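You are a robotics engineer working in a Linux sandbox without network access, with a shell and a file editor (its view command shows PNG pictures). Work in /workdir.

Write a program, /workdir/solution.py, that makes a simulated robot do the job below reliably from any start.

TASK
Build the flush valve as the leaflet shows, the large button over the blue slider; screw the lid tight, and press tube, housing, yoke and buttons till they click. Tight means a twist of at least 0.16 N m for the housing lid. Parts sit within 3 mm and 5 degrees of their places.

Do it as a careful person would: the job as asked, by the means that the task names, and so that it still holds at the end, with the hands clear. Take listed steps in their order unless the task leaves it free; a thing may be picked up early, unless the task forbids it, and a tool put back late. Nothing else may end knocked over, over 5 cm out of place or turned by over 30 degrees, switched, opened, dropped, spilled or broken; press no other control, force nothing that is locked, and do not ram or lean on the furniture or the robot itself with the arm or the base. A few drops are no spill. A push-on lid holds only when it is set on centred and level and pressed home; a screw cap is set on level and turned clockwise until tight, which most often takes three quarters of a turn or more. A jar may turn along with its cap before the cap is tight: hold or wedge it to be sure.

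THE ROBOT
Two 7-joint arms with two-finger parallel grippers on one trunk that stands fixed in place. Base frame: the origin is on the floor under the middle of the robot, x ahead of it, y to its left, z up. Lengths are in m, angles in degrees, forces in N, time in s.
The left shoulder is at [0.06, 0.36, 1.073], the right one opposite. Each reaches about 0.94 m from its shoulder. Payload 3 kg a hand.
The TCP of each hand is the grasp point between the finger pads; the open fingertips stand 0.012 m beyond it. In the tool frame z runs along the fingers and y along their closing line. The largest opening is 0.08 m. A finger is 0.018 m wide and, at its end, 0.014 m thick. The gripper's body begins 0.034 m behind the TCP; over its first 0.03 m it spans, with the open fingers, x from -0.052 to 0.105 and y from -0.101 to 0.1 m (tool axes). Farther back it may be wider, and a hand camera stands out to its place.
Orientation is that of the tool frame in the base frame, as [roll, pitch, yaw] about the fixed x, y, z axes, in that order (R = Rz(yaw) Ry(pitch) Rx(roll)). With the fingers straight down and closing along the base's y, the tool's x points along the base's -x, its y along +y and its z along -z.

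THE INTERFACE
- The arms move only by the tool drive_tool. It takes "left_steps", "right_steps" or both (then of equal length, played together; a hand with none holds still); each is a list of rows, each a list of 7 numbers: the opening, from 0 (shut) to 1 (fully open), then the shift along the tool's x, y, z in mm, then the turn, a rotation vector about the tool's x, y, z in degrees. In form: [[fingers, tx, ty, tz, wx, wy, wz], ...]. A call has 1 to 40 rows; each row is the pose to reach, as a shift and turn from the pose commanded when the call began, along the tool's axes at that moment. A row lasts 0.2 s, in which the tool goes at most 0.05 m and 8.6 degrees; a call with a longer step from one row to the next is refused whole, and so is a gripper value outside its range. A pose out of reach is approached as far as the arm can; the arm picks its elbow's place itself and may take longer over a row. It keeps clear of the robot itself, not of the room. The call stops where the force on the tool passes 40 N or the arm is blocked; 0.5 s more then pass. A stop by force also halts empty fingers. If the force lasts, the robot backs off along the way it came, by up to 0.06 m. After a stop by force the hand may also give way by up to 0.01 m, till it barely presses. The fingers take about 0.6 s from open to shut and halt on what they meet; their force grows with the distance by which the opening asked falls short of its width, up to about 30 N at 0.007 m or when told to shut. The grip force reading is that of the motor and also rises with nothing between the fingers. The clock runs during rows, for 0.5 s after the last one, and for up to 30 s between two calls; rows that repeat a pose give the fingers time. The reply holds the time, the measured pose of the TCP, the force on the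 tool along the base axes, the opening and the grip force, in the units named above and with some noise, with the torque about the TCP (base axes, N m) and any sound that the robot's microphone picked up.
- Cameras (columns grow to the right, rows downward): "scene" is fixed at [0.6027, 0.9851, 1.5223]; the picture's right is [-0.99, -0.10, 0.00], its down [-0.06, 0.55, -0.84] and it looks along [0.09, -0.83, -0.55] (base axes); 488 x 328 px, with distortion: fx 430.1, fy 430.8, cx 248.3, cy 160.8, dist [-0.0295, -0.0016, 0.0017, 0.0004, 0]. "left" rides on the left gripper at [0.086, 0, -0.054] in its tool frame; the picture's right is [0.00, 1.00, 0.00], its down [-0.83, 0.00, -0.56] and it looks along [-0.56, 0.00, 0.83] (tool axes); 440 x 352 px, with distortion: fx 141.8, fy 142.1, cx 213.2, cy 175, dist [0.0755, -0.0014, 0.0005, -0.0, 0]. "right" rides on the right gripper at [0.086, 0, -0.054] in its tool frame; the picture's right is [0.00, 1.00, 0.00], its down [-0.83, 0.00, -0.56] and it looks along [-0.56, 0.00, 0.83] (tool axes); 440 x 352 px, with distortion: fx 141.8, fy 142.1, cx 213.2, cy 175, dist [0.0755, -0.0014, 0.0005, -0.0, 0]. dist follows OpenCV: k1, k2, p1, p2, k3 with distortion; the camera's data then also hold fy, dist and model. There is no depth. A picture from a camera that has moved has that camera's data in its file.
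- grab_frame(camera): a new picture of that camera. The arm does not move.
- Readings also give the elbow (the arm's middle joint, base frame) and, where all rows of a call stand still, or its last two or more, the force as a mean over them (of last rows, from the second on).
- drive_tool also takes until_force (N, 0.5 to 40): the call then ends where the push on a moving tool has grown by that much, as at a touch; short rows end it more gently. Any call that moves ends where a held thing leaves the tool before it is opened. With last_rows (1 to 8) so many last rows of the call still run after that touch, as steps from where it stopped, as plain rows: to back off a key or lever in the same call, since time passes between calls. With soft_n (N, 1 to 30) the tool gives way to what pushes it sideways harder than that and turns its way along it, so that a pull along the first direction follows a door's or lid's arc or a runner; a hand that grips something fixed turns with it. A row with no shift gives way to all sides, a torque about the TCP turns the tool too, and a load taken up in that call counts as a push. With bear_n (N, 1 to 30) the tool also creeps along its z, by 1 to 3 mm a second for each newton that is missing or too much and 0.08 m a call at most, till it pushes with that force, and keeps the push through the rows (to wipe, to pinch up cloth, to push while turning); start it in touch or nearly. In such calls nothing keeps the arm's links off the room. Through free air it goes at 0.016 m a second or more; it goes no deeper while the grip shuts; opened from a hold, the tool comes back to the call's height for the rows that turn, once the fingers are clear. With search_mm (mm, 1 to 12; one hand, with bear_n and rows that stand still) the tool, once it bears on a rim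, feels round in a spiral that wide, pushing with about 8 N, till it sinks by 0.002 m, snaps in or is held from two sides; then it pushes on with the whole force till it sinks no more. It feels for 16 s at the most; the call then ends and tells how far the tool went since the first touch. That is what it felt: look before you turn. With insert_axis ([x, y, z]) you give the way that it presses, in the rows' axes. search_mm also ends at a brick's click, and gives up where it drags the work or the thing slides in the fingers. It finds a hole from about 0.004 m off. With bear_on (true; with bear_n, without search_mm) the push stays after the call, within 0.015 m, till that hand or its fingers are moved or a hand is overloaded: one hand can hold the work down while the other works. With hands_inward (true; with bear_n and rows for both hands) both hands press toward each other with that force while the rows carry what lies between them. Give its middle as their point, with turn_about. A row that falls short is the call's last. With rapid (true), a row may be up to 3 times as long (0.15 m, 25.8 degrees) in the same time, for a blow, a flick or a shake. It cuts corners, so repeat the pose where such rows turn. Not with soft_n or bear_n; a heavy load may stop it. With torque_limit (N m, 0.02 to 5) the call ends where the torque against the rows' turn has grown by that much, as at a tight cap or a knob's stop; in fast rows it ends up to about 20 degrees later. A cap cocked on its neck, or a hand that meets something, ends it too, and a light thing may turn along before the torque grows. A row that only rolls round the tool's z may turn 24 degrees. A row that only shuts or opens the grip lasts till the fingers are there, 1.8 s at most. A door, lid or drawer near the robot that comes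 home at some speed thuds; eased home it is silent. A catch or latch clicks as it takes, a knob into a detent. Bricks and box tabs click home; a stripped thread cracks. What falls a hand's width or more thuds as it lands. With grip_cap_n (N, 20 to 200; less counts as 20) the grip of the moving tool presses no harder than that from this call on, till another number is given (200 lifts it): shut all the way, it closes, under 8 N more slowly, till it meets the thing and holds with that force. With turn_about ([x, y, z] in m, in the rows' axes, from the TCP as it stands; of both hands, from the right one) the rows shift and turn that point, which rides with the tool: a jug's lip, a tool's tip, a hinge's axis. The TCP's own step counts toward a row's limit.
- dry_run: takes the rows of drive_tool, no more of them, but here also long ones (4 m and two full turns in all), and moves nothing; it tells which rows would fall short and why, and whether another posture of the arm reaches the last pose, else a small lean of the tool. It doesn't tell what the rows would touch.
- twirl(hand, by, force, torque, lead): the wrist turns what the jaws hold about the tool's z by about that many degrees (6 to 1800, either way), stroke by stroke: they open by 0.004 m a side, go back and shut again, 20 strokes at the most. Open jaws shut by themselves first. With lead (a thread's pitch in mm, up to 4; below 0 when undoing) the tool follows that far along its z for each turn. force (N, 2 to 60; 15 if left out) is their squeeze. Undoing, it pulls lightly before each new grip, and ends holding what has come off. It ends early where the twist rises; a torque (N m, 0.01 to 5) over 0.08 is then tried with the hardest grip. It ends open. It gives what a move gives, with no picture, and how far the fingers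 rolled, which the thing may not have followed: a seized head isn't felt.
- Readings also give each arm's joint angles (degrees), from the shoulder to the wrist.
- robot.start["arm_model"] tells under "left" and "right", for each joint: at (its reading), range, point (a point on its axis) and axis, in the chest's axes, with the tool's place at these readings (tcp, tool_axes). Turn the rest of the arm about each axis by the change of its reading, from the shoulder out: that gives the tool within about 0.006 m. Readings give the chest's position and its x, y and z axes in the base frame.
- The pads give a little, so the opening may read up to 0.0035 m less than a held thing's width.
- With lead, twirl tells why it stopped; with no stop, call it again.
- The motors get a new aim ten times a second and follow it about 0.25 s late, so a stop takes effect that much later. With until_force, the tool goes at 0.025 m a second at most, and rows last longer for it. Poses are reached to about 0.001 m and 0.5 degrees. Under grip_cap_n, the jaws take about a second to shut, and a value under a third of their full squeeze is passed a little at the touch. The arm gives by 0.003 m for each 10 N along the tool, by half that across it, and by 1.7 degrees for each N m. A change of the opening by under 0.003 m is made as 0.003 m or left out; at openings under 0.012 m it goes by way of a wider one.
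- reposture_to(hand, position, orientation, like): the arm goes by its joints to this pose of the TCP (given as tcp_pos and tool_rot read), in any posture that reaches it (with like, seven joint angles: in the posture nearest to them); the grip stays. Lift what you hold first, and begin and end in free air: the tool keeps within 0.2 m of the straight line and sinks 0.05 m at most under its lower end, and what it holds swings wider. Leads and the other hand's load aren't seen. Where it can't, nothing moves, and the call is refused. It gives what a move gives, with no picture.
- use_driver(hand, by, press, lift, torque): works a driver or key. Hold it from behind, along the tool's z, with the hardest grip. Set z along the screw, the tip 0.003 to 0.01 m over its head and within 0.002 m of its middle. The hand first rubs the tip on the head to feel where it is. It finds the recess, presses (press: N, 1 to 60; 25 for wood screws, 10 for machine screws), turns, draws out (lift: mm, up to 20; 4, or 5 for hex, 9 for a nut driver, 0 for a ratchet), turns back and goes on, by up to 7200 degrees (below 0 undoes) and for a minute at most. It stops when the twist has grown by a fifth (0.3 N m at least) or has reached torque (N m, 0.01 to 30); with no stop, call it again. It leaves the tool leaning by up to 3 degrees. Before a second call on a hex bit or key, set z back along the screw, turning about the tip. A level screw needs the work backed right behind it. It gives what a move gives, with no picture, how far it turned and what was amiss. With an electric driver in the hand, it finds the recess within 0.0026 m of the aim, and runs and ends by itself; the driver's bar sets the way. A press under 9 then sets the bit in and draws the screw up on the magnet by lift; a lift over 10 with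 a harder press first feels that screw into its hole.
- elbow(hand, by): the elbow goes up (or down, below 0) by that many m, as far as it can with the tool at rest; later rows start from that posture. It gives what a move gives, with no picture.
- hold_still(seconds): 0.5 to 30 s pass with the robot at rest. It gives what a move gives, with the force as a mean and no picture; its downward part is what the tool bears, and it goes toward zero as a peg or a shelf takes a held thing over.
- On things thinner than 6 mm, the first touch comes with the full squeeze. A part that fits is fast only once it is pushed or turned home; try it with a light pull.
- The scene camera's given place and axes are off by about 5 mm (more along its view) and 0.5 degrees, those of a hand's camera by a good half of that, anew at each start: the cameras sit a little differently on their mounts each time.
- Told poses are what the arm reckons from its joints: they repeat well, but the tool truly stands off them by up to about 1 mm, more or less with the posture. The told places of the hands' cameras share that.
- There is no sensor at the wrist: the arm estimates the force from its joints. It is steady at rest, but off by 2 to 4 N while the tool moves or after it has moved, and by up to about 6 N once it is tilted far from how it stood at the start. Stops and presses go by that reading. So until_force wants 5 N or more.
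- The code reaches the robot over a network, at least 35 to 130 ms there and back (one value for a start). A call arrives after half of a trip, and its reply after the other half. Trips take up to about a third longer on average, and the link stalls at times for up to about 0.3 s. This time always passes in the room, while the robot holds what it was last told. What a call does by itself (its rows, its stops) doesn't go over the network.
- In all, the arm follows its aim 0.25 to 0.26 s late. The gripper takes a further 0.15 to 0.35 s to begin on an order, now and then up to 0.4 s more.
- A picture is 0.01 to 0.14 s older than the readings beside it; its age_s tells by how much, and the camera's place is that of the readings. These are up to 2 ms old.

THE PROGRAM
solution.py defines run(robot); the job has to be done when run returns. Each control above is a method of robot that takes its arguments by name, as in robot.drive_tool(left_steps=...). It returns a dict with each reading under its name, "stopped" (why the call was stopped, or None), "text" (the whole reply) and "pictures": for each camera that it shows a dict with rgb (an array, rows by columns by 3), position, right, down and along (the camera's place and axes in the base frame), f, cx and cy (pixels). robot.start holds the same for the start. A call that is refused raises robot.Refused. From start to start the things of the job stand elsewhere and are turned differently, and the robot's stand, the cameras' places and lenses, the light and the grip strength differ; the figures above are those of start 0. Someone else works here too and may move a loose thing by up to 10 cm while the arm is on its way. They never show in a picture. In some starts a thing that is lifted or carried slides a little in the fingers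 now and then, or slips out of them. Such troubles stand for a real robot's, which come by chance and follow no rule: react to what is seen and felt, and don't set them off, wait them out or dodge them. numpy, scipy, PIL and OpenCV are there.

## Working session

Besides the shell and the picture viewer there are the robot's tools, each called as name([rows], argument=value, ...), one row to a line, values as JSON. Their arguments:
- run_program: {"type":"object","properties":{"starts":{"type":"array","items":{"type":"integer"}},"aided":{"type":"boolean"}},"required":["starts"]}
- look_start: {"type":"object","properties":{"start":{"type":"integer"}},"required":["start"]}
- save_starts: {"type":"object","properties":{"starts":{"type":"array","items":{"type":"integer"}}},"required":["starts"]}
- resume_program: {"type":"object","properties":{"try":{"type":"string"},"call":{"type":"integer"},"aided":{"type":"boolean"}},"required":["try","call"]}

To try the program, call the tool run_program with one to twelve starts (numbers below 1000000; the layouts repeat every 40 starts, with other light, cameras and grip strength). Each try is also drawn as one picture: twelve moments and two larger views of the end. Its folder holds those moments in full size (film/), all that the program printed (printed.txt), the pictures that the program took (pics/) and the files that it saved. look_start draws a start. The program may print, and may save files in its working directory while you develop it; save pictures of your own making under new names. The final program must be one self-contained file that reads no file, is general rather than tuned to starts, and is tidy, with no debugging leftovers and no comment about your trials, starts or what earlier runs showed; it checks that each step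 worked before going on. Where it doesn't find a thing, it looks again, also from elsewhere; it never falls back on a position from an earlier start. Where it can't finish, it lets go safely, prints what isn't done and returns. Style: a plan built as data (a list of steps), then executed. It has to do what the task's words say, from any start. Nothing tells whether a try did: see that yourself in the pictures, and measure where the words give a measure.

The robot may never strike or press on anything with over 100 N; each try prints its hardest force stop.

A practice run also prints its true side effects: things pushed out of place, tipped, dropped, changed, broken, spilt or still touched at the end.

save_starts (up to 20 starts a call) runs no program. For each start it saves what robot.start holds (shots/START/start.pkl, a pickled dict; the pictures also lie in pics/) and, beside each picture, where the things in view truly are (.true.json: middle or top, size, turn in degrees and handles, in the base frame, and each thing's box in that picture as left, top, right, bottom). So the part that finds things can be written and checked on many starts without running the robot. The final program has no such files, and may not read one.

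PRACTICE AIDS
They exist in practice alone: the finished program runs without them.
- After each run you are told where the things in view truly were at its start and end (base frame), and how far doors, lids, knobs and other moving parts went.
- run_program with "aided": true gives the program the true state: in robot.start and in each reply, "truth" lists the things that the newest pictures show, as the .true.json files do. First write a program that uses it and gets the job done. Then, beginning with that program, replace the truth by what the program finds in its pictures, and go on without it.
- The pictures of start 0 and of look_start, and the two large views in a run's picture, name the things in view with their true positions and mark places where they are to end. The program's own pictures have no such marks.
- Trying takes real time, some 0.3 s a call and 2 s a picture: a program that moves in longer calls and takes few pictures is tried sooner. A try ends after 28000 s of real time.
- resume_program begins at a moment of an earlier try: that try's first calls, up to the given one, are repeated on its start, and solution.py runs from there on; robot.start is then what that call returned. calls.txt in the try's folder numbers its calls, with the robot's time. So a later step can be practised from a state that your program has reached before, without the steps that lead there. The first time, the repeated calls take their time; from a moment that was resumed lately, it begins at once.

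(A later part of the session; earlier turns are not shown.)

```bash
cd /workdir; cat src/a_head.py src/b_shapes.py src/c_view.py
```

```text
import copy
import itertools
from dataclasses import dataclass, field
from functools import cached_property

import cv2
import numpy as np
from scipy import ndimage
from scipy.linalg import block_diag
from scipy.spatial.transform import Rotation

MM = 1e-3
TABLE = 0.74
X, Y, Z = np.eye(3)


# ---------------------------------------------------------------- poses (4 x 4)

def frame(place=(0, 0, 0), axes=np.eye(3)):
    pose = np.eye(4)
    pose[:3, :3], pose[:3, 3] = axes, place
    return pose


def shift(x=0.0, y=0.0, z=0.0):
    return frame((x, y, z))


def spin(axis, degrees=1.0):
    return frame(axes=Rotation.from_rotvec(np.multiply(axis, degrees), degrees=True).as_matrix())


def inverse(pose):
    return frame(-pose[:3, :3].T @ pose[:3, 3], pose[:3, :3].T)


def apply(pose, points):
    return points @ pose[:3, :3].T + pose[:3, 3]


def turn_of(pose):
    return Rotation.from_matrix(pose[:3, :3]).as_rotvec(degrees=True)


def yaw_of(pose):
    return np.degrees(np.arctan2(pose[1, 0], pose[0, 0]))


def wrap(degrees, period=360):
    return (degrees + period / 2) % period - period / 2


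def unit(vectors):
    return vectors / np.maximum(np.linalg.norm(vectors, axis=-1, keepdims=True), 1e-12)


def standing(x, y, yaw=0.0, z=TABLE):
    return shift(x, y, z) @ spin(Z, yaw)


def pointing_down(heading, lean=0.0):
    """Tool axes with the camera looking toward heading; a positive lean points the fingers that way too."""
    return spin(Z, heading) @ spin(Y, 180 - lean)


def heading_of(pose):
    return np.degrees(np.arctan2(-pose[0, 1], pose[1, 1]))


def at_height(pose, z):
    return shift(z=z - pose[2, 3]) @ pose


def distance(one, two):
    return np.linalg.norm(one[:3, 3] - two[:3, 3])


def tilt_of(pose):
    return np.degrees(np.arccos(np.clip(pose[2, 2], -1, 1)))


# ---------------------------------------------------------------- shapes

class Solid:
    """An upright prism, given in mm: round (a diameter) or square-cut (two sides), maybe with a hole."""

    def __init__(self, stuff, low, high, outer, hole=None, at=(0, 0)):
        self.stuff, self.z = stuff, np.array([low, high]) * MM
        self.outer = np.atleast_1d(outer) * MM / 2
        self.hole = None if hole is None else np.atleast_1d(hole) * MM / 2
        self.at = np.array([*at, 0]) * MM

    @staticmethod
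    def _crossing(half, origin, rays):
        if len(half) == 1:
            slant = rays[:, 0] ** 2 + rays[:, 1] ** 2
            middle = -(origin[..., 0] * rays[:, 0] + origin[..., 1] * rays[:, 1]) / slant
            square = middle ** 2 - (origin[..., 0] ** 2 + origin[..., 1] ** 2 - half[0] ** 2) / slant
            root = np.sign(square) * np.sqrt(np.abs(square))
            return middle - root, middle + root
        one, two = (-half - origin[..., :2]) / rays[:, :2], (half - origin[..., :2]) / rays[:, :2]
        near, far = np.minimum(one, two), np.maximum(one, two)
        return np.maximum(near[:, 0], near[:, 1]), np.minimum(far[:, 0], far[:, 1])

    def hit(self, origin, rays):
        """How far each ray goes till it meets the solid, and on which face: 0 end, 1 outside, 2 inside."""
        origin = origin - self.at
        one, two = ((z - origin[..., 2]) / rays[:, 2] for z in self.z)
        enter, leave = self._crossing(self.outer, origin, rays)
        end = np.minimum(one, two)
        far, leave = np.maximum(end, enter), np.minimum(np.maximum(one, two), leave)
        face = (enter > end).astype(int)
        if self.hole is not None:
            enter, wall = self._crossing(self.hole, origin, rays)
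            within = (enter < far) & (far < wall)
            far, face = np.where(within, wall, far), np.where(within, 2, face)
        return np.where((far < leave) & (far > 0), far, np.inf), face

    def outline(self, eye, step):
        """Points on the solid's edges and on its contours as seen from eye, with their directions."""
        lines, points, along = [], [], []
        for half in (self.outer, self.hole):
            if half is None:
                continue
            if len(half) == 1:
                angle = np.linspace(0, 2 * np.pi, max(8, int(2 * np.pi * half[0] / step)), endpoint=False)
                ring = np.stack([np.cos(angle), np.sin(angle), 0 * angle], 1)
                points += [ring * half[0] + Z * z for z in self.z]
                along += [np.cross(Z, ring)] * 2
                away = eye[:2] - self.at[:2]
                corners = []
                if half is self.outer and np.hypot(*away) > half[0]:
                    angle = np.arctan2(away[1], away[0]) + np.array([-1, 1]) * np.arccos(half[0] / np.hypot(*away))
                    corners = np.stack([np.cos(angle), np.sin(angle)], 1) * half[0]
            else:
                corners = np.array([(-1, -1), (1, -1), (1, 1), (-1, 1)]) * half
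                lines += [((*corners[k - 1], z), (*corners[k], z)) for k in range(4) for z in self.z]
            lines += [((*corner, self.z[0]), (*corner, self.z[1])) for corner in corners]
        for start, end in np.array(lines):
            count = int(np.linalg.norm(end - start) / step)
            points.append(start + np.outer((np.arange(count) + 1) / (count + 1), end - start))
            along.append(np.tile(unit(end - start), (count, 1)))
        return np.concatenate(points) + self.at, np.concatenate(along)

    @cached_property
    def points(self):
        return self.outline(10 * X, 2 * MM)[0]


STUFFS = ("table", "wood", "white", "chrome", "dark", "red", "yellow", "teal", "blue", "green", "paper", "hand")
STUFF = {name: index for index, name in enumerate(STUFFS)}

SHAPES = {
    "seat": [Solid("white", 0, 9, 89), Solid("white", 9, 25.5, 56, 36), Solid("white", 25.5, 32.7, 74.5, 36),
             Solid("white", 32.7, 36, 68.5, 60),
             *(Solid("white", 32.7, 42.5, (5, 11.5), at=(29.2 * side, 0)) for side in (-1, 1)),
             *(Solid("white", 32.7, 42.5, (11.5, 5), at=(0, 29.2 * side)) for side in (-1, 1))],
    "seal": [Solid("red", 0, 3.3, 48, 20), Solid("red", 3.3, 15, 30, 20)],
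    "tube": [Solid("dark", 0, 12, 18.5), Solid("dark", 12, 17.5, 32), Solid("dark", 17.5, 96, 23.5, 18.6)],
    "float": [Solid("yellow", 0, 33, 43.4, 25)],
    "housing": [Solid("white", 0, 77.5, 57.8, 53),
                *(Solid("white", 27, 43.7, (19, 21.8), (8.8, 8.8), at=(40.9 * side, 0)) for side in (-1, 1)),
                Solid("white", 77.5, 89.3, 50.7, 44.7)],
    "lid": [Solid("teal", 0, 12, 58.5, 52), Solid("teal", 12, 14.8, 58.5, 25.8)],
    "post": [Solid("dark", 0, 79.8, (7.7, 7.7))],
    "blue slider": [Solid("blue", 0, 23.6, (19.5, 25.8), (9, 9))],
    "green slider": [Solid("green", 0, 23.6, (19.5, 25.8), (9, 9))],
    "yoke": [*(Solid("white", 0, 8, (20, 21.8), at=(39.9 * side, 0)) for side in (-1, 1)),
             Solid("white", 8, 14, (99.8, 21.8)), Solid("chrome", 14, 17, (63.2, 36)),
             Solid("chrome", 17, 24.8, (38.6, 36), (33, 30.2), at=(-12.3, 0)),
             Solid("chrome", 17, 24.8, (27.6, 36), (22.2, 30.2), at=(17.8, 0))],
    "large button": [Solid("chrome", 0, 17.7, (31.2, 28.2)),
                     *(Solid("blue", 17.7, 17.9, 8, at=(6 * side, 0)) for side in (-1, 1))],
    "small button": [Solid("chrome", 0, 17.7, (20, 28.2)), Solid("green", 17.7, 17.9, 8)],
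    "stand": [Solid("wood", 0, 27.6, (170, 60.5))],
    "leaflet foot": [Solid("paper", 0, 1, (420, 60), at=(0, 30))],
    "leaflet": [Solid("paper", 0, min(1.45 * (back + 10), 270), (424, 10), at=(0, back + 5)) for back in range(0, 200, 10)],
}


def kind_of(name):
    return name.split(" #")[0]


@dataclass(eq=False)
class Body:
    """Parts that move as one, each with its place in the body."""
    parts: dict
    pose: np.ndarray

    def place(self, name):
        return self.pose @ self.parts[name]

    def scene(self):
        return [(SHAPES[kind_of(name)], self.place(name)) for name in self.parts]

    def points(self):
        return np.concatenate([apply(pose, solid.points) for solids, pose in self.scene() for solid in solids])


def single(name, pose):
    return Body({name: np.eye(4)}, pose)


def cast(scene, origin, rays):
    """Trace rays through a scene of (solids, pose) pairs and onto the table: distance, stuff, face, item."""
    with np.errstate(divide="ignore"):
        far = np.where(rays[:, 2] < 0, (TABLE - origin[..., 2]) / rays[:, 2], np.inf)
    stuff, face, item = np.zeros(len(rays), int), np.zeros(len(rays), int), np.full(len(rays), -1)
    for index, (solids, pose) in enumerate(scene):
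        start, ways = apply(inverse(pose), origin), rays @ pose[:3, :3]
        ways = np.where(np.abs(ways) < 1e-6, 1e-6, ways)
        for solid in solids:
            met, side = solid.hit(start, ways)
            nearer = met < far
            far[nearer], face[nearer] = met[nearer], side[nearer]
            stuff[nearer], item[nearer] = STUFF[solid.stuff], index
    return far, stuff, face, item


# ---------------------------------------------------------------- pictures

# Colours are taken relative to the table's, which takes out the light and the camera's colour cast.
COLOURS = {"table": (0.85, 0.85, 0.85), "wood": (0.9, 0.81, 0.71), "white": (1.25, 1.43, 1.74),
           "chrome": (0.9, 1.05, 1.3), "dark": (0.45, 0.5, 0.6), "red": (1.1, 0.5, 0.5),
           "yellow": (1.62, 1.55, 0.76), "teal": (0.44, 1.03, 1.27), "blue": (0.51, 0.88, 1.72),
           "green": (0.62, 1.22, 0.83), "paper": (1.4, 1.55, 1.75), "hand": (0.4, 0.4, 0.5)}
TINTS = {"table": (0, 0.02), "wood": (0.12, -0.2), "white": (-0.12, 0.25), "red": (0.7, -0.35),
         "yellow": (0.07, -0.65), "teal": (-0.6, 0.55), "blue": (-0.3, 0.85), "green": (-0.55, -0.05)}
FACE_SHADES = np.array([1, 0.65, 0.4])
CHROMA = 2.0


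def opponent(rgb):
    red, green, blue = np.moveaxis(np.asarray(rgb), -1, 0)
    return np.stack([(red + green + blue) / 3, CHROMA * (red - green), CHROMA * (blue - (red + green) / 2)], -1)


def fingers(width):
    """The fingers and the palm in the tool frame, a little enlarged: what hides things from the hand's camera."""
    half = width / MM / 2
    return [Solid("hand", -130, -31, (52, 212)),
            *(Solid("hand", low, high, (wide, thick), at=(0, side * (half + inner + thick / 2)))
              for side in (-1, 1)
              for low, high, wide, inner, thick in ((-11, 14, 22, -1, 17), (-22, -6, 24, 1, 22), (-40, -16, 28, 3, 28)))]


class Camera:
    """What holds for all pictures of one hand's camera: the error of its mount and the colour of the table in it."""

    def __init__(self):
        self.error, self.certainty, self.tables = np.eye(4), np.eye(6), []

    @property
    def table(self):
        return np.median(self.tables, 0)


class View:
    """One picture of a hand's camera; load is the scene of what the hand holds."""

    def __init__(self, picture, camera, tool, width, load=()):
        self.camera, self.hand, self.load = camera, (fingers(width), tool), load
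        self.rgb = cv2.GaussianBlur(np.asarray(picture["rgb"], np.float32), (0, 0), 0.6)
        left, _, right = np.linalg.svd(np.array([picture["right"], picture["down"], picture["along"]]).T)
        self.told = frame(picture["position"], left @ right)
        self.focus = np.array([picture["f"], picture.get("fy", picture["f"])])
        self.middle = np.array([picture["cx"], picture["cy"]])
        self.dist = np.array(picture.get("dist", np.zeros(5)), float)
        self.size = np.array(self.rgb.shape[1::-1])

    @property
    def pose(self):
        return self.told @ self.camera.error

    @property
    def eye(self):
        return self.pose[:3, 3]

    def _distort(self, x, y):
        k1, k2, p1, p2, k3 = self.dist
        r2 = np.minimum(x * x + y * y, 9)
        gain = 1 + r2 * (k1 + r2 * (k2 + r2 * k3))
        return np.stack([x * gain + 2 * p1 * x * y + p2 * (r2 + 2 * x * x),
                         y * gain + 2 * p2 * x * y + p1 * (r2 + 2 * y * y)], -1)

    def project(self, points):
        seen = apply(inverse(self.pose), points)
        depth = np.maximum(seen[..., 2], 1e-3)
        return self._distort(seen[..., 0] / depth, seen[..., 1] / depth) * self.focus + self.middle

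    def rays(self, pixels):
        flat = cv2.undistortPoints(((pixels - self.middle) / self.focus).reshape(-1, 1, 2), np.eye(3), self.dist)[:, 0]
        return unit(np.column_stack([flat, np.ones(len(flat))])) @ self.pose[:3, :3].T

    def inside(self, pixels, margin=2):
        return np.all((pixels > margin) & (pixels < self.size - 1 - margin), axis=-1)

    @staticmethod
    def sample(image, pixels, how=cv2.INTER_LINEAR):
        """Values of an image at a grid (rows by columns by 2) of pixels."""
        return cv2.remap(image, pixels.astype(np.float32), None, how)

    def table_colour(self):
        """The commonest colour of the work area in this picture."""
        points = np.stack(np.meshgrid(np.arange(0.54, 0.85, 0.006), np.arange(-0.5, 0.35, 0.006), [TABLE]), -1)
        points = points.reshape(-1, 3)
        pixels = self.project(points)
        free = self.inside(pixels) & (cast([self.hand], self.eye, unit(points - self.eye))[3] < 0)
        colours = self.sample(self.rgb, pixels[free][None])[0] + 1
        level = colours.mean(1, keepdims=True)
        tints = colours / level
        tint = np.median(tints, 0)
        for reach in (0.1, 0.05, 0.03):
            tint = np.mean(tints[np.argsort(np.linalg.norm(tints - tint, axis=1))[:int(len(tints) * (0.4 + 4 * reach))]], 0)
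        return tint * np.median(level)

    @cached_property
    def colours(self):
        return opponent((self.rgb + 1) / self.camera.table).astype(np.float32)

    @cached_property
    def shares(self):
        """For each stuff a map of the pixels that look like it; the map of "hand" marks those that the hand leaves free."""
        level, tint = self.colours[..., 0], self.colours[..., 1:] / self.colours[..., :1] / CHROMA
        nearest = np.argmin([((tint - np.float32(each)) ** 2).sum(-1) for each in TINTS.values()], 0)
        looks = {name: nearest == index for index, name in enumerate(TINTS)}
        looks["chrome"] = looks["white"]
        looks["dark"] = looks["white"] & (level < 0.85) | (looks["table"] | looks["wood"]) & (level < 0.45)
        looks["paper"] = ~(looks["table"] & (tint[..., 1] < 0.08) | looks["wood"])
        pixels = np.stack(np.meshgrid(*map(np.arange, self.size)), -1)[::2, ::2]
        free = cast([self.hand, *self.load], self.eye, self.rays(pixels.reshape(-1, 2)))[3] < 0
        looks["hand"] = cv2.resize(free.reshape(pixels.shape[:2]).astype(np.uint8), tuple(self.size)) > 0
        return np.stack([looks[name] & looks["hand"] for name in STUFFS], -1) * np.uint8(255)
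```

```bash
cd /workdir; cat src/d_find.py src/e_fit.py
```

```text
# ---------------------------------------------------------------- finding things

class Survey:
    """Several pictures merged into maps of the table, one for each height and stuff."""
    CELL = 2 * MM

    def __init__(self, views, low=(0.46, -0.66), high=(1.12, 0.5)):
        self.views, self.layers = views, {}
        self.grid = np.stack(np.meshgrid(*(np.arange(a, b, self.CELL) for a, b in zip(low, high)), [0]), -1)[:, :, 0]

    def layer(self, stuff, level):
        """The share of the pictures that show this stuff at each place, level cells above the table."""
        if level not in self.layers:
            size, total = self.grid.shape[1::-1], 0
            points = cv2.resize(self.grid, (size[0] // 4, size[1] // 4)) + Z * (TABLE + level * self.CELL)
            for view in self.views:
                weight = np.maximum(unit(view.eye - points)[..., 2:], 0) ** 4
                pixels, weight = (cv2.resize(np.float32(each), size) for each in (view.project(points), weight))
                total = total + weight[..., None] * view.sample(view.shares, pixels)
            self.layers[level] = np.uint8(255 * (total / (total[..., [STUFF["hand"]]] + 2.5)) ** 2)
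        return self.layers[level][..., stuff] / np.float32(255)

    def match(self, body):
        """How well each place looks like the top of a body (given at the origin), with nothing of its kind around it."""
        reach = int(np.abs(body.points()[:, :2]).max() / self.CELL) + 6
        across = np.arange(-reach, reach + 1) * self.CELL
        origins = np.stack(np.meshgrid(across, across, [TABLE + 1]), -1).reshape(-1, 3)
        far, stuff, _, item = (values.reshape(len(across), -1) for values in
                               cast(body.scene(), origins, np.tile(-Z, (len(origins), 1))))
        level, solid = 2 * np.round((1 - far) / self.CELL / 2).astype(int), item >= 0
        main = np.bincount(stuff[solid]).argmax()
        gap, nearest = ndimage.distance_transform_edt(~ndimage.binary_fill_holes(solid), return_indices=True)

        def share(kind, mask, levels=level):
            return sum(cv2.filter2D(self.layer(kind, height), -1, np.float32(mask & (levels == height)))
                       for height in np.unique(levels[mask])) / mask.sum()

        score = share(main, solid & (stuff == main))
        for kind in set(stuff[solid]) - {main}:
            score *= 0.7 + 0.3 * share(kind, solid & (stuff == kind))
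        return score - share(main, (gap > 1) & (gap < 5), level[tuple(nearest)])

    def find(self, parts, poses, room):
        """The best (score, body) for parts that lie like one of poses, at a place that the room leaves free."""
        free = room.height(self.grid) <= TABLE
        best = (-np.inf, None)
        for pose in poses:
            score = np.where(free, self.match(Body(parts, pose)), -1)
            cell = np.unravel_index(score.argmax(), score.shape)
            if score[cell] > best[0]:
                best = (score[cell], Body(parts, frame(self.grid[cell]) @ pose))
        return best


# ---------------------------------------------------------------- measuring by edges

MOUNT = (0.003, 0.003, 0.005, 0.008, 0.008, 0.008)


@dataclass
class Gauge:
    """A body to be measured. slack: how far it may shift (mm) along and turn (degrees) about the axes of pivot."""
    body: Body
    slack: tuple = (10, 10, 0, 0, 0, 10)
    pivot: np.ndarray = None
    support: dict = field(default_factory=dict)
    score: float = 0.0

    def __post_init__(self):
        self.slack = np.multiply(self.slack, [MM] * 3 + [np.radians(1)] * 3)
        self.pivot = frame(self.body.pose[:3, 3]) if self.pivot is None else self.pivot


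def visible_edges(view, solids, pose, scene):
    """Edge points of a part that the view shows, their normals in the picture and the colour step to expect."""
    away = np.linalg.norm(apply(pose, Z * solids[-1].z[1]) - view.eye)
    step = np.clip(2.5 * away / view.focus[0], 1.5 * MM, 4 * MM)
    outlines = [solid.outline(apply(inverse(pose), view.eye), step) for solid in solids]
    points = apply(pose, np.concatenate([each[0] for each in outlines]))
    along = np.concatenate([each[1] for each in outlines]) @ pose[:3, :3].T
    pixels = view.project(points)
    keep = view.inside(pixels, 4)
    offset = points[keep] - view.eye
    keep[keep] = cast(scene, view.eye, unit(offset))[0] > np.linalg.norm(offset, axis=1) - 0.3 * MM
    if not keep.any():
        return None
    points, pixels = points[keep], pixels[keep]
    tangent = view.project(points + along[keep] * step) - pixels
    normal = unit(tangent)[:, ::-1] * (1, -1)
    _, stuff, face, _ = (values.reshape(2, -1) for values in
                         cast(scene, view.eye, view.rays(pixels + normal * [[[0.7]], [[-0.7]]])))
    colour = opponent([COLOURS[name] for name in STUFFS])[stuff] * FACE_SHADES[face][..., None]
    change = colour[0] - colour[1]
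    mirror = ((stuff == STUFF["chrome"]) & (face > 0)).any(0)
    vague = (stuff[0] == stuff[1]) & ((face[0] == 2) == (face[1] == 2)) | mirror
    change[vague | (np.linalg.norm(change, axis=1) < 0.15)] = 0
    weight = np.minimum(np.linalg.norm(tangent, axis=1) / 2, 1) * np.where(vague, 0.5, 1) * np.where(mirror, 0.5, 1)
    keep = (stuff != STUFF["hand"]).all(0)
    return tuple(each[keep] for each in (points, normal, unit(change), weight)) if keep.any() else None


def seek_edges(view, points, normal, change, reach):
    """How far off, in pixels along the normals, the picture shows these edges, and how clearly (0 to 1)."""
    steps = np.arange(-reach - 1, reach + 1.01, 0.25)
    line = view.project(points)[:, None] + normal[:, None] * steps[:, None]
    side = (normal[:, ::-1] * (1, -1))[:, None]
    profile = sum(view.sample(view.colours, line + k * side, cv2.INTER_CUBIC) for k in (-0.8, 0, 0.8)) / 3
    slope, steps = profile[:, 4:] - profile[:, :-4], steps[2:-2]
    strength = np.where(change.any(1)[:, None], np.einsum("nsc,nc->ns", slope, change), np.linalg.norm(slope, axis=2))
    before, here, after = strength[:, :-2], strength[:, 1:-1], strength[:, 2:]
    peaks = np.where((here >= before) & (here > after), np.maximum(here, 0), 0)
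    pick = np.arange(len(points)), (np.sqrt(peaks) * np.exp(-(steps[1:-1] / reach) ** 2)).argmax(1)
    bend = np.minimum(before[pick] - 2 * here[pick] + after[pick], -1e-9)
    offset = steps[1:-1][pick[1]] + 0.25 * np.clip((before[pick] - after[pick]) / bend / 2, -1, 1)
    return offset, np.clip((peaks[pick] - 0.02) / 0.1, 0, 1)


def near_sight(view, pose, scene):
    """The items of a scene that may stand before or right behind a part at pose."""
    way = unit(pose[:3, 3] - view.eye)
    return [item for item in scene if np.linalg.norm(np.cross(item[1][:3, 3] - view.eye, way)) < 0.13]


def edge_equations(views, gauges, others, cameras, reach):
    """Rows of: how an edge point moves with each unknown, how far off it is, and its weight. Sets the supports."""
    scene = [item for gauge in gauges for item in gauge.body.scene()] + list(others)
    rows = [np.zeros((0, 6 * (len(gauges) + len(cameras)) + 2))]
    for index, gauge in enumerate(gauges):
        counts = np.zeros((len(gauge.body.parts), 2)) + (0, 3)
        for count, (solids, pose) in zip(counts, gauge.body.scene()):
            for view in views:
                edges = visible_edges(view, solids, pose, [*near_sight(view, pose, scene), view.hand])
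                if edges is None:
                    continue
                points, normal, change, weight = edges
                offset, clear = seek_edges(view, points, normal, change, reach)
                count += weight @ ((np.abs(offset) < 0.9) & (clear > 0.2)), weight.sum()
                flow = (view.project(points + np.eye(3)[:, None] * 1e-5) - view.project(points)) * 1e5
                pull = np.einsum("knc,nc->nk", flow, normal)
                slopes = np.zeros((len(points), len(gauges) + len(cameras), 2, 3))
                slopes[:, index] = np.stack([pull, np.cross(points - gauge.pivot[:3, 3], pull)], 1) @ gauge.pivot[:3, :3]
                if cameras:
                    slopes[:, len(gauges) + cameras.index(view.camera)] = \
                        -np.stack([pull, np.cross(points - view.eye, pull)], 1) @ view.pose[:3, :3]
                rows.append(np.column_stack([slopes.reshape(len(points), -1), offset, weight * clear]))
        gauge.support = dict(zip(gauge.body.parts, counts[:, 0] / counts[:, 1]))
        gauge.score = counts[:, 0].sum() / counts[:, 1].sum()
    return np.concatenate(rows)


def fit(views, gauges, others=(), calibrate=False, reaches=(5, 4, 3, 2, 2, 1.5, 1.5)):
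    """Move the bodies, and if asked the cameras on their mounts, till the edges lie where the views show them.

    Each gauge is left with the share of the visible edges that were found: support by parts, score in all."""
    cameras = list(dict.fromkeys(view.camera for view in views)) if calibrate else []
    slack = np.ravel([gauge.slack for gauge in gauges] + [MOUNT] * len(cameras))
    prior = block_diag(np.eye(6 * len(gauges)), *(camera.certainty for camera in cameras))
    moved = np.zeros(len(slack))
    for reach in reaches:
        rows = edge_equations(views, gauges, others, cameras, reach)
        slopes, offset, weight, step = rows[:, :-2] * slack, rows[:, -2], rows[:, -1], np.zeros(len(slack))
        for scale in (reach / 2, reach / 3, reach / 4, reach / 4):
            weighted = slopes.T * weight / (1 + ((offset - slopes @ step) / scale) ** 2)
            doubt = np.linalg.inv(weighted @ slopes + prior)
            step = doubt @ (weighted @ offset - prior @ moved)
        moved += step
        changes = [frame(slide) @ spin(np.degrees(twist)) for slide, twist in (step * slack).reshape(-1, 2, 3)]
        for gauge, change in zip(gauges, changes):
            gauge.body.pose = gauge.pivot @ change @ inverse(gauge.pivot) @ gauge.body.pose
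            gauge.pivot = gauge.pivot @ frame(change[:3, 3])
        for camera, change in zip(cameras, changes[len(gauges):]):
            camera.error = camera.error @ change
    for index, camera in enumerate(cameras, len(gauges)):
        camera.certainty = 0.7 * np.linalg.inv(doubt[6 * index:6 * index + 6, 6 * index:6 * index + 6])
```

```bash
cd /workdir; cat src/f_arm.py src/g_plan.py
```

```text
# ---------------------------------------------------------------- room to move

class Room:
    """Height maps of some bodies, grown by several margins."""
    CELL, CORNER, SIZE = 2 * MM, np.array([0.2, -0.8]), np.array([550, 750])
    MARGINS = np.array([0, 4, 8, 14]) * MM

    def __init__(self, bodies):
        heights = np.zeros(self.SIZE[::-1], np.float32)
        outlines = [apply(pose, solid.points) for body in bodies for solids, pose in body.scene() for solid in solids]
        for points in sorted(outlines, key=lambda each: each[:, 2].max()):
            cv2.fillConvexPoly(heights, cv2.convexHull(self.cells(points)), float(points[:, 2].max()))
        sides = 2 * np.round(self.MARGINS / self.CELL).astype(int) + 1
        self.grown = [cv2.dilate(heights, cv2.getStructuringElement(cv2.MORPH_ELLIPSE, (side, side))) + margin
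                      for side, margin in zip(sides, self.MARGINS)]

    def cells(self, points):
        return np.clip(np.round((points[..., :2] - self.CORNER) / self.CELL), 0, self.SIZE - 1).astype(np.int32)

    def height(self, points):
        cells = self.cells(points)
        return self.grown[0][cells[..., 1], cells[..., 0]]

    def tightness(self, points):
        """How many of the margins the points reach into: 0 in free air, 4 in touch with a body or the table."""
        if points[:, 2].min() < TABLE + MM:
            return len(self.MARGINS)
        columns, rows = self.cells(points).T
        return sum(bool((heights[rows, columns] > points[:, 2]).any()) for heights in self.grown)


def block(xs, ys, zs):
    """Points on the faces of a box that is given in mm."""
    lines = [np.linspace(*ends, int((ends[1] - ends[0]) / step) + 2) for ends, step in zip((xs, ys, zs), (5, 5, 9))]
    grid = np.stack(np.meshgrid(*lines, indexing="ij"), -1)
    return np.concatenate([face.reshape(-1, 3) for face in (grid[[0, -1]], grid[:, [0, -1]], grid[:, :, -1])]) * MM


GRIPPER = np.concatenate([block((-26, 26), (-104, 104), (-60, -34)), block((-32, 32), (-104, 104), (-126, -60)),
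                          block((-53, -27), (-17, 17), (-85, -45)), block((72, 111), (-16, 16), (-88, -49)),
                          block((30, 100), (-16, 16), (-110, -75)), block((-46, 46), (-46, 90), (-157, -110))])
FINGER = np.concatenate([block((-9, 9), (0, 15), (0, 12)), block((-10, 10), (0, 20), (-14, 0)),
                         block((-11, 11), (0, 27), (-34, -14))])
WRIST = block((-50, 140), (-70, 70), (-160, -157))


# ---------------------------------------------------------------- the arms

class Mishap(Exception):
    """Something went otherwise than planned."""


class Lost(Mishap):
    """A part is not where it was thought to be."""

    def __init__(self, part, why="is not where it was"):
        super().__init__(f"the {part} {why}")
        self.part = part


class Hand:
    """One arm with its gripper and camera. load is the body that it holds, with its pose in the tool frame."""
    WIDEST, SWING = 0.08, 148

    def __init__(self, robot, side):
        self.robot, self.side, self.camera = robot, side, Camera()
        self.sign = 1 if side == "left" else -1
        self.shoulder = np.add(robot.start["chest position"], robot.start["arm_model"][side]["point"][0])
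        self.opening, self.load, self.clicks = self.WIDEST, None, 0
        self.read(robot.start)

    def read(self, reply):
        axes = Rotation.from_euler("xyz", reply[f"{self.side}_tool_rot"], degrees=True).as_matrix()
        self.pose, self.width = frame(reply[f"{self.side}_tcp_pos"], axes), reply[f"{self.side}_grip_width"]
        self.joints, self.stopped = reply[f"{self.side}_joint angles"], reply["stopped"]
        self.clicks += sum(line.count("snap") for line in reply["text"].splitlines() if line.startswith("heard"))

    def order(self, control, **arguments):
        try:
            self.read(getattr(self.robot, control)(**arguments))
        except self.robot.Refused as refusal:
            raise Mishap(f"the {self.side} arm refused a move: {refusal}") from None
        if self.load and self.empty:
            raise Lost(*self.load.parts, "has slipped out of the fingers")

    @property
    def empty(self):
        return self.width < 3 * MM or "left the tool" in (self.stopped or "")

    def carried(self):
        return Body(self.load.parts, self.pose @ self.load.pose)

    def look(self):
        picture = self.robot.grab_frame(camera=self.side)["pictures"][self.side]
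        return View(picture, self.camera, self.pose, self.width, self.carried().scene() if self.load else ())

    def stretch(self, pose):
        """From the shoulder to the wrist."""
        return apply(pose, -0.207 * Z) - self.shoulder

    def mid_heading(self, pose):
        """The heading that puts the last joint in the middle of its range."""
        x, y, _ = self.stretch(pose)
        return np.degrees(np.arctan2(y, x)) - 45 * self.sign

    def swing(self, pose):
        return wrap(heading_of(pose) - self.mid_heading(pose))

    def spare_reach(self, pose):
        x, y, z = self.stretch(pose)
        return 0.712 - np.hypot(np.hypot(x, y) - 0.088, z)

    def reaches(self, pose):
        return self.spare_reach(pose) > 0 and abs(self.swing(pose)) <= self.SWING

    def bulk(self, pose, opening):
        """Points on the gripper and the wrist, were the tool at pose."""
        finger = FINGER + Y * opening / 2
        back = -self.stretch(pose) @ pose[:3, :3]
        wrist = apply(spin(Z, np.degrees(np.arctan2(back[1], back[0]))), WRIST)
        return apply(pose, np.concatenate([GRIPPER, finger, finger * (1, -1, 1), wrist]))

    def sweeps(self, pose):
        """Points on the hand as it is now and on its load, were the tool at pose."""
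        load = apply(pose, self.load.points()[::2]) if self.load else np.zeros((0, 3))
        return np.vstack([self.bulk(pose, max(self.width, self.opening)), load])

    def route(self, start, goal, pace=0.04):
        """Poses a row apart from start to goal, turning the way that the last joint allows."""
        headings = [self.mid_heading(pose) + self.swing(pose) for pose in (start, goal)]
        tilts = [frame(axes=(spin(Z, -heading) @ pose)[:3, :3]) for heading, pose in zip(headings, (start, goal))]
        turn, tip = headings[1] - headings[0], turn_of(inverse(tilts[0]) @ tilts[1])
        count = int(max(distance(start, goal) / pace, (abs(turn) + np.linalg.norm(tip)) / 7.5)) + 1
        return [frame(start[:3, 3] + share * (goal - start)[:3, 3]) @ spin(Z, headings[0] + share * turn)
                @ tilts[0] @ spin(tip, share) for share in np.arange(1, count + 1) / count]

    def send(self, rows, **options):
        rows = [[float(value) for value in (self.opening / self.WIDEST, *row)] for row in rows]
        self.order("drive_tool", **{f"{self.side}_steps": rows}, **options)

    def drive(self, poses, **options):
        """Go through poses, in as many calls as it takes, unless a call is stopped."""
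        while poses:
            steps = [inverse(self.pose) @ pose for pose in poses[:40]]
            rows = [np.concatenate([step[:3, 3] / MM, turn_of(step)]) for step in steps]
            rows = list(itertools.takewhile(lambda row: np.linalg.norm(row[3:]) < 130, rows))
            if distance(self.pose, poses[0]) > 0.049 or np.linalg.norm(turn_of(steps[0])) > 8.5:
                raise Mishap(f"the {self.side} arm fell behind on its way")
            self.send(rows, **options)
            poses = [] if self.stopped else poses[len(rows):]

    def go(self, *goals, pace=0.04):
        """Go straight from one goal to the next, and come to rest at the last."""
        legs = zip((self.pose, *goals), goals)
        self.drive([pose for start, goal in legs for pose in (*self.route(start, goal, pace), goal)] + [goals[-1]])
        if distance(self.pose, goals[-1]) > 3 * MM and not self.stopped:
            self.drive(self.route(self.pose, goals[-1], pace) + [goals[-1]] * 2)
        if distance(self.pose, goals[-1]) > 6 * MM:
            raise Mishap(f"the {self.side} arm did not arrive ({self.stopped})")

    def aim(self, goal):
        """Go to a goal close by, and again if the tool ends beside it."""
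        self.go(goal, pace=0.01)
        for _ in range(3):
            if np.linalg.norm((self.pose - goal)[:2, 3]) > 0.35 * MM:
                self.go(shift(-1.5 * MM, 4 * MM, 5 * MM) @ goal, goal, pace=0.01)

    def rise(self, by, pace=0.02):
        self.go(shift(z=by) @ self.pose, pace=pace)

    def lower(self, z, force, pace=2 * MM):
        """Go slowly down to a height, or till something bears the tool with that force."""
        goal, clicks = at_height(self.pose, z), self.clicks
        while self.pose[2, 3] > z + MM and self.clicks == clicks:
            before = self.pose[2, 3]
            self.drive(self.route(self.pose, goal, pace), until_force=force)
            if self.pose[2, 3] > before - 1.5 * MM:
                break

    def search(self, force, width):
        """Feel round for a hole below the held part."""
        self.send([np.zeros(6)] * 6, bear_n=force, search_mm=width, insert_axis=(-self.pose[2, :3]).tolist())

    def roll(self, by, pace=22, **options):
        """Turn about the tool's axis; seen from above, a positive turn is clockwise."""
        count = int(abs(by) / pace) + 1
        self.send([[0, 0, 0, 0, 0, by * min(row / count, 1)] for row in range(1, count + 3)], **options)

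    def raise_elbow(self):
        """An elbow that has sunk to one side takes from the range of the last joint."""
        if abs(self.joints[6] + 45 - self.sign * self.swing(self.pose)) > 15:
            self.order("elbow", hand=self.side, by=0.15)

    def grip(self, opening):
        self.opening = min(opening, self.WIDEST)
        self.send([np.zeros(6)])


# ---------------------------------------------------------------- what is where, and how to move it

@dataclass(frozen=True)
class Handling:
    """How a part is taken. Heights and widths are in mm, turns in degrees."""
    height: float           # of the TCP over the part's foot
    every: int = 90         # the jaws fit after each such turn about the part's axis
    alike: int = 180        # the part is the same after such a turn
    squeeze: float = 0      # the opening that holds it
    lies: tuple = ()        # how else it can lie on the table: tipped that far, after such a turn about its axis


@dataclass(frozen=True)
class Fitting:
    """Where a part goes. Lengths are in mm."""
    part: str
    on: str                 # the part that it is placed by
    place: tuple            # x and z of its foot from the foot of that one
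    mouth: float            # this far over its place it enters
    press: float = 0        # the force (N) that makes it click
    tips: float = 0         # the opening at which the fingertips fit on its top
    drop: float = 0         # this far over its place it is let go, to slide home on its guide

    @property
    def pose(self):
        return shift(self.place[0] * MM, 0, self.place[1] * MM)


@dataclass
class Move:
    """A way for a hand to bring a part to a target; hold is the part's pose in the tool frame."""
    cost: float
    hand: Hand
    hold: np.ndarray
    target: np.ndarray


ROUND = 15
SIDE, END, BACK = (90, 0), (90, 90), (180, 0)
HANDLING = {
    "seal": Handling(18.5, ROUND, ROUND, squeeze=25, lies=(BACK,)),
    "tube": Handling(79, ROUND, ROUND, lies=((93, 0),)),
    "float": Handling(30, ROUND, ROUND, lies=(SIDE,)),
    "housing": Handling(72, ROUND, lies=(SIDE, (90, -20), (90, 20), BACK)),
    "lid": Handling(15, ROUND, ROUND, lies=(SIDE, BACK)),
    "post": Handling(70, alike=90, lies=(SIDE,)),
    "blue slider": Handling(24, lies=(SIDE, END)),
    "green slider": Handling(24, lies=(SIDE, END)),
    "yoke": Handling(17, 180, 360, lies=((63, 0), (63, 180), BACK)),
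    "large button": Handling(22.5, lies=(SIDE, END, BACK)),
    "small button": Handling(22.5, lies=(SIDE, END, BACK)),
}
LEANS = (0, -8, 8, -16, 16, -24, 24, -32, 32, -45, 45)
TIGHTNESS_COSTS = (0, 0.5, 2, 8, np.inf)
DETOUR = 3
PLAY = 7 * MM


def handling_of(name):
    return HANDLING[kind_of(name)]


def is_round(name):
    return kind_of(name) in HANDLING and handling_of(name).alike == ROUND


def resting_poses(name):
    """The ways in which a part can lie on the table, with its middle over the origin."""
    for tip, turn in ((0, 0), *handling_of(name).lies):
        pose = spin(X, tip) @ spin(Z, turn)
        points = single(name, pose).points()
        x, y, _ = (points.min(0) + points.max(0)) / 2
        yield shift(-x, -y, TABLE - points[:, 2].min()) @ pose


def width_in(name, hold):
    """How wide a part is between the finger pads."""
    points = single(name, hold).points()
    between = (np.abs(points[:, 0]) < 10 * MM) & (points[:, 2] < 12 * MM)
    return 2 * np.abs(points[between, 1]).max() if between.any() else Hand.WIDEST


def cheapest(moves):
    return min((move for move in moves if move and move.cost < np.inf), key=lambda move: move.cost, default=None)


class Planner:
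    """Weighs the ways in which a hand can move a part through a room. Targets are (extra cost, pose) pairs."""

    def __init__(self, hand, name, room):
        self.hand, self.name, self.room, self.known = hand, name, room, {}

    def crowding(self, tool, opening):
        key = tuple(np.round(np.append(tool, opening), 3))
            able = self.hand.reaches(tool) and tool[2, 2] < -0.65
            self.known[key] = TIGHTNESS_COSTS[self.room.tightness(self.hand.bulk(tool, opening))] if able else np.inf

    def grips(self, pose, lean):
        """Tool poses that take the part with level jaws."""
        handling = handling_of(self.name)
        for turn in range(0, 360, handling.every):
            jaws = pose @ spin(Z, turn)
            if abs(jaws[2, 1]) < 0.2:
                tool = frame(apply(pose, Z * handling.height * MM)) @ pointing_down(heading_of(jaws), lean)
                yield shift(z=max(0, TABLE + 2 * MM - apply(tool, FINGER)[:, 2].min())) @ tool

    def placing(self, tool, hold, targets, cost=0.0):
        """The cheapest move with the part in hand."""
        opening, moves = width_in(self.name, hold) + PLAY, []
        for extra, target in targets:
            goal = target @ inverse(hold)
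            turn = abs(self.hand.swing(goal) - self.hand.swing(tool))
            moves.append(Move(cost + extra + self.crowding(goal, opening) / 8 + turn / 360, self.hand, hold, target))
        return cheapest(moves)

    def moving(self, pose, targets):
        """The cheapest move of the part from pose."""
        best = None
        for lean in LEANS:
            for tool in self.grips(pose, lean):
                hold, cost, limit = inverse(tool) @ pose, (abs(lean) / 16) ** 1.5, best.cost if best else np.inf
                width = width_in(self.name, hold)
                if cost < limit and width < Hand.WIDEST - PLAY:
                    cost += self.crowding(tool, width + 2 * PLAY)
                    if cost < limit:
                        best = cheapest([best, self.placing(tool, hold, targets, cost)])
        return best


class Bench:
    """The bodies on the table."""

    def __init__(self):
        self.bodies = []

    def body_of(self, name):
        return next(body for body in self.bodies if name in body.parts)

    @property
    def valve(self):
        return self.body_of("seat")

    def pose_of(self, name):
        return self.body_of(name).place(name)

    def without(self, *names):
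        return [Body({name: place for name, place in body.parts.items() if name not in names}, body.pose)
                for body in self.bodies]

    def detach(self, name):
        body = self.body_of(name)
        part = single(name, body.pose @ body.parts.pop(name))
        self.bodies = [each for each in self.bodies if each.parts]
        return part

    def attach(self, name, on, place):
        self.detach(name)
        self.valve.parts[name] = self.valve.parts[on] @ place

    def measure(self, views, gauges, **options):
        names = [name for gauge in gauges for name in gauge.body.parts]
        fit(views, gauges, [item for body in self.without("leaflet", *names) for item in body.scene()], **options)

    def best_fit(self, views, gauges, **options):
        """Measure one body from several guesses; the gauge that ends best."""
        for gauge in gauges:
            self.measure(views, [gauge], **options)
        return max(gauges, key=lambda gauge: gauge.score, default=None)

    def targets(self, step):
        """Where a part may be let go on the valve."""
        alike, place = handling_of(step.part).alike, self.pose_of(step.on) @ step.pose @ shift(z=step.drop * MM)
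        return [(float(turn == alike == 180), place @ spin(Z, turn)) for turn in range(0, 360, alike)]

    def place_for(self, step, pose):
        """Of the places that a part may have on the valve, the one that is turned most like pose."""
        alike, place = handling_of(step.part).alike, self.pose_of(step.on) @ step.pose
        return place @ spin(Z, alike * round(yaw_of(inverse(place) @ pose) / alike))

    def in_place(self, step):
        pose = self.pose_of(step.part)
        off = inverse(self.place_for(step, pose)) @ pose
        return np.linalg.norm(off[:3, 3]) < 2.7 * MM and tilt_of(off) < 4 and (is_round(step.part) or abs(yaw_of(off)) < 8)

    def free_spot(self, part, hands, also=()):
        """Targets on the table, near a part, with room all round and in reach of the hands."""
        room = Room([*self.without(*part.parts), *also])
        grid = np.stack(np.meshgrid(np.arange(0.4, 1, 0.01), np.arange(-0.7, 0.5, 0.01), [TABLE]), -1)[:, :, 0]
        low, tall = (ndimage.distance_transform_edt(room.height(grid) <= TABLE + height) * 0.01 for height in (0, 0.05))
        radius = np.linalg.norm(Body(part.parts, np.eye(4)).points()[:, :2], axis=1).max()
        cost = (np.maximum(radius + 0.045 - low, 0) / 0.01 + np.maximum(0.125 - tall, 0) / 0.03
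                + np.linalg.norm(grid - part.pose[:3, 3], axis=-1) / 0.3)
        for hand in hands:
            cost[np.linalg.norm((grid - hand.shoulder)[..., :2], axis=-1) > 0.78] = np.inf
        cost[(grid[..., 0] < 0.53 + radius) | (np.abs(grid[..., 1]) > 0.5) | (low < radius + 0.015)] = np.inf
        x, y, _ = grid[np.unravel_index(cost.argmin(), cost.shape)]
        return [(DETOUR + cost.min(), standing(x, y, yaw)) for yaw in range(0, 360, ROUND)]

    def move(self, hand, name, targets):
        return Planner(hand, name, Room(self.without(name))).moving(self.pose_of(name), targets)
```

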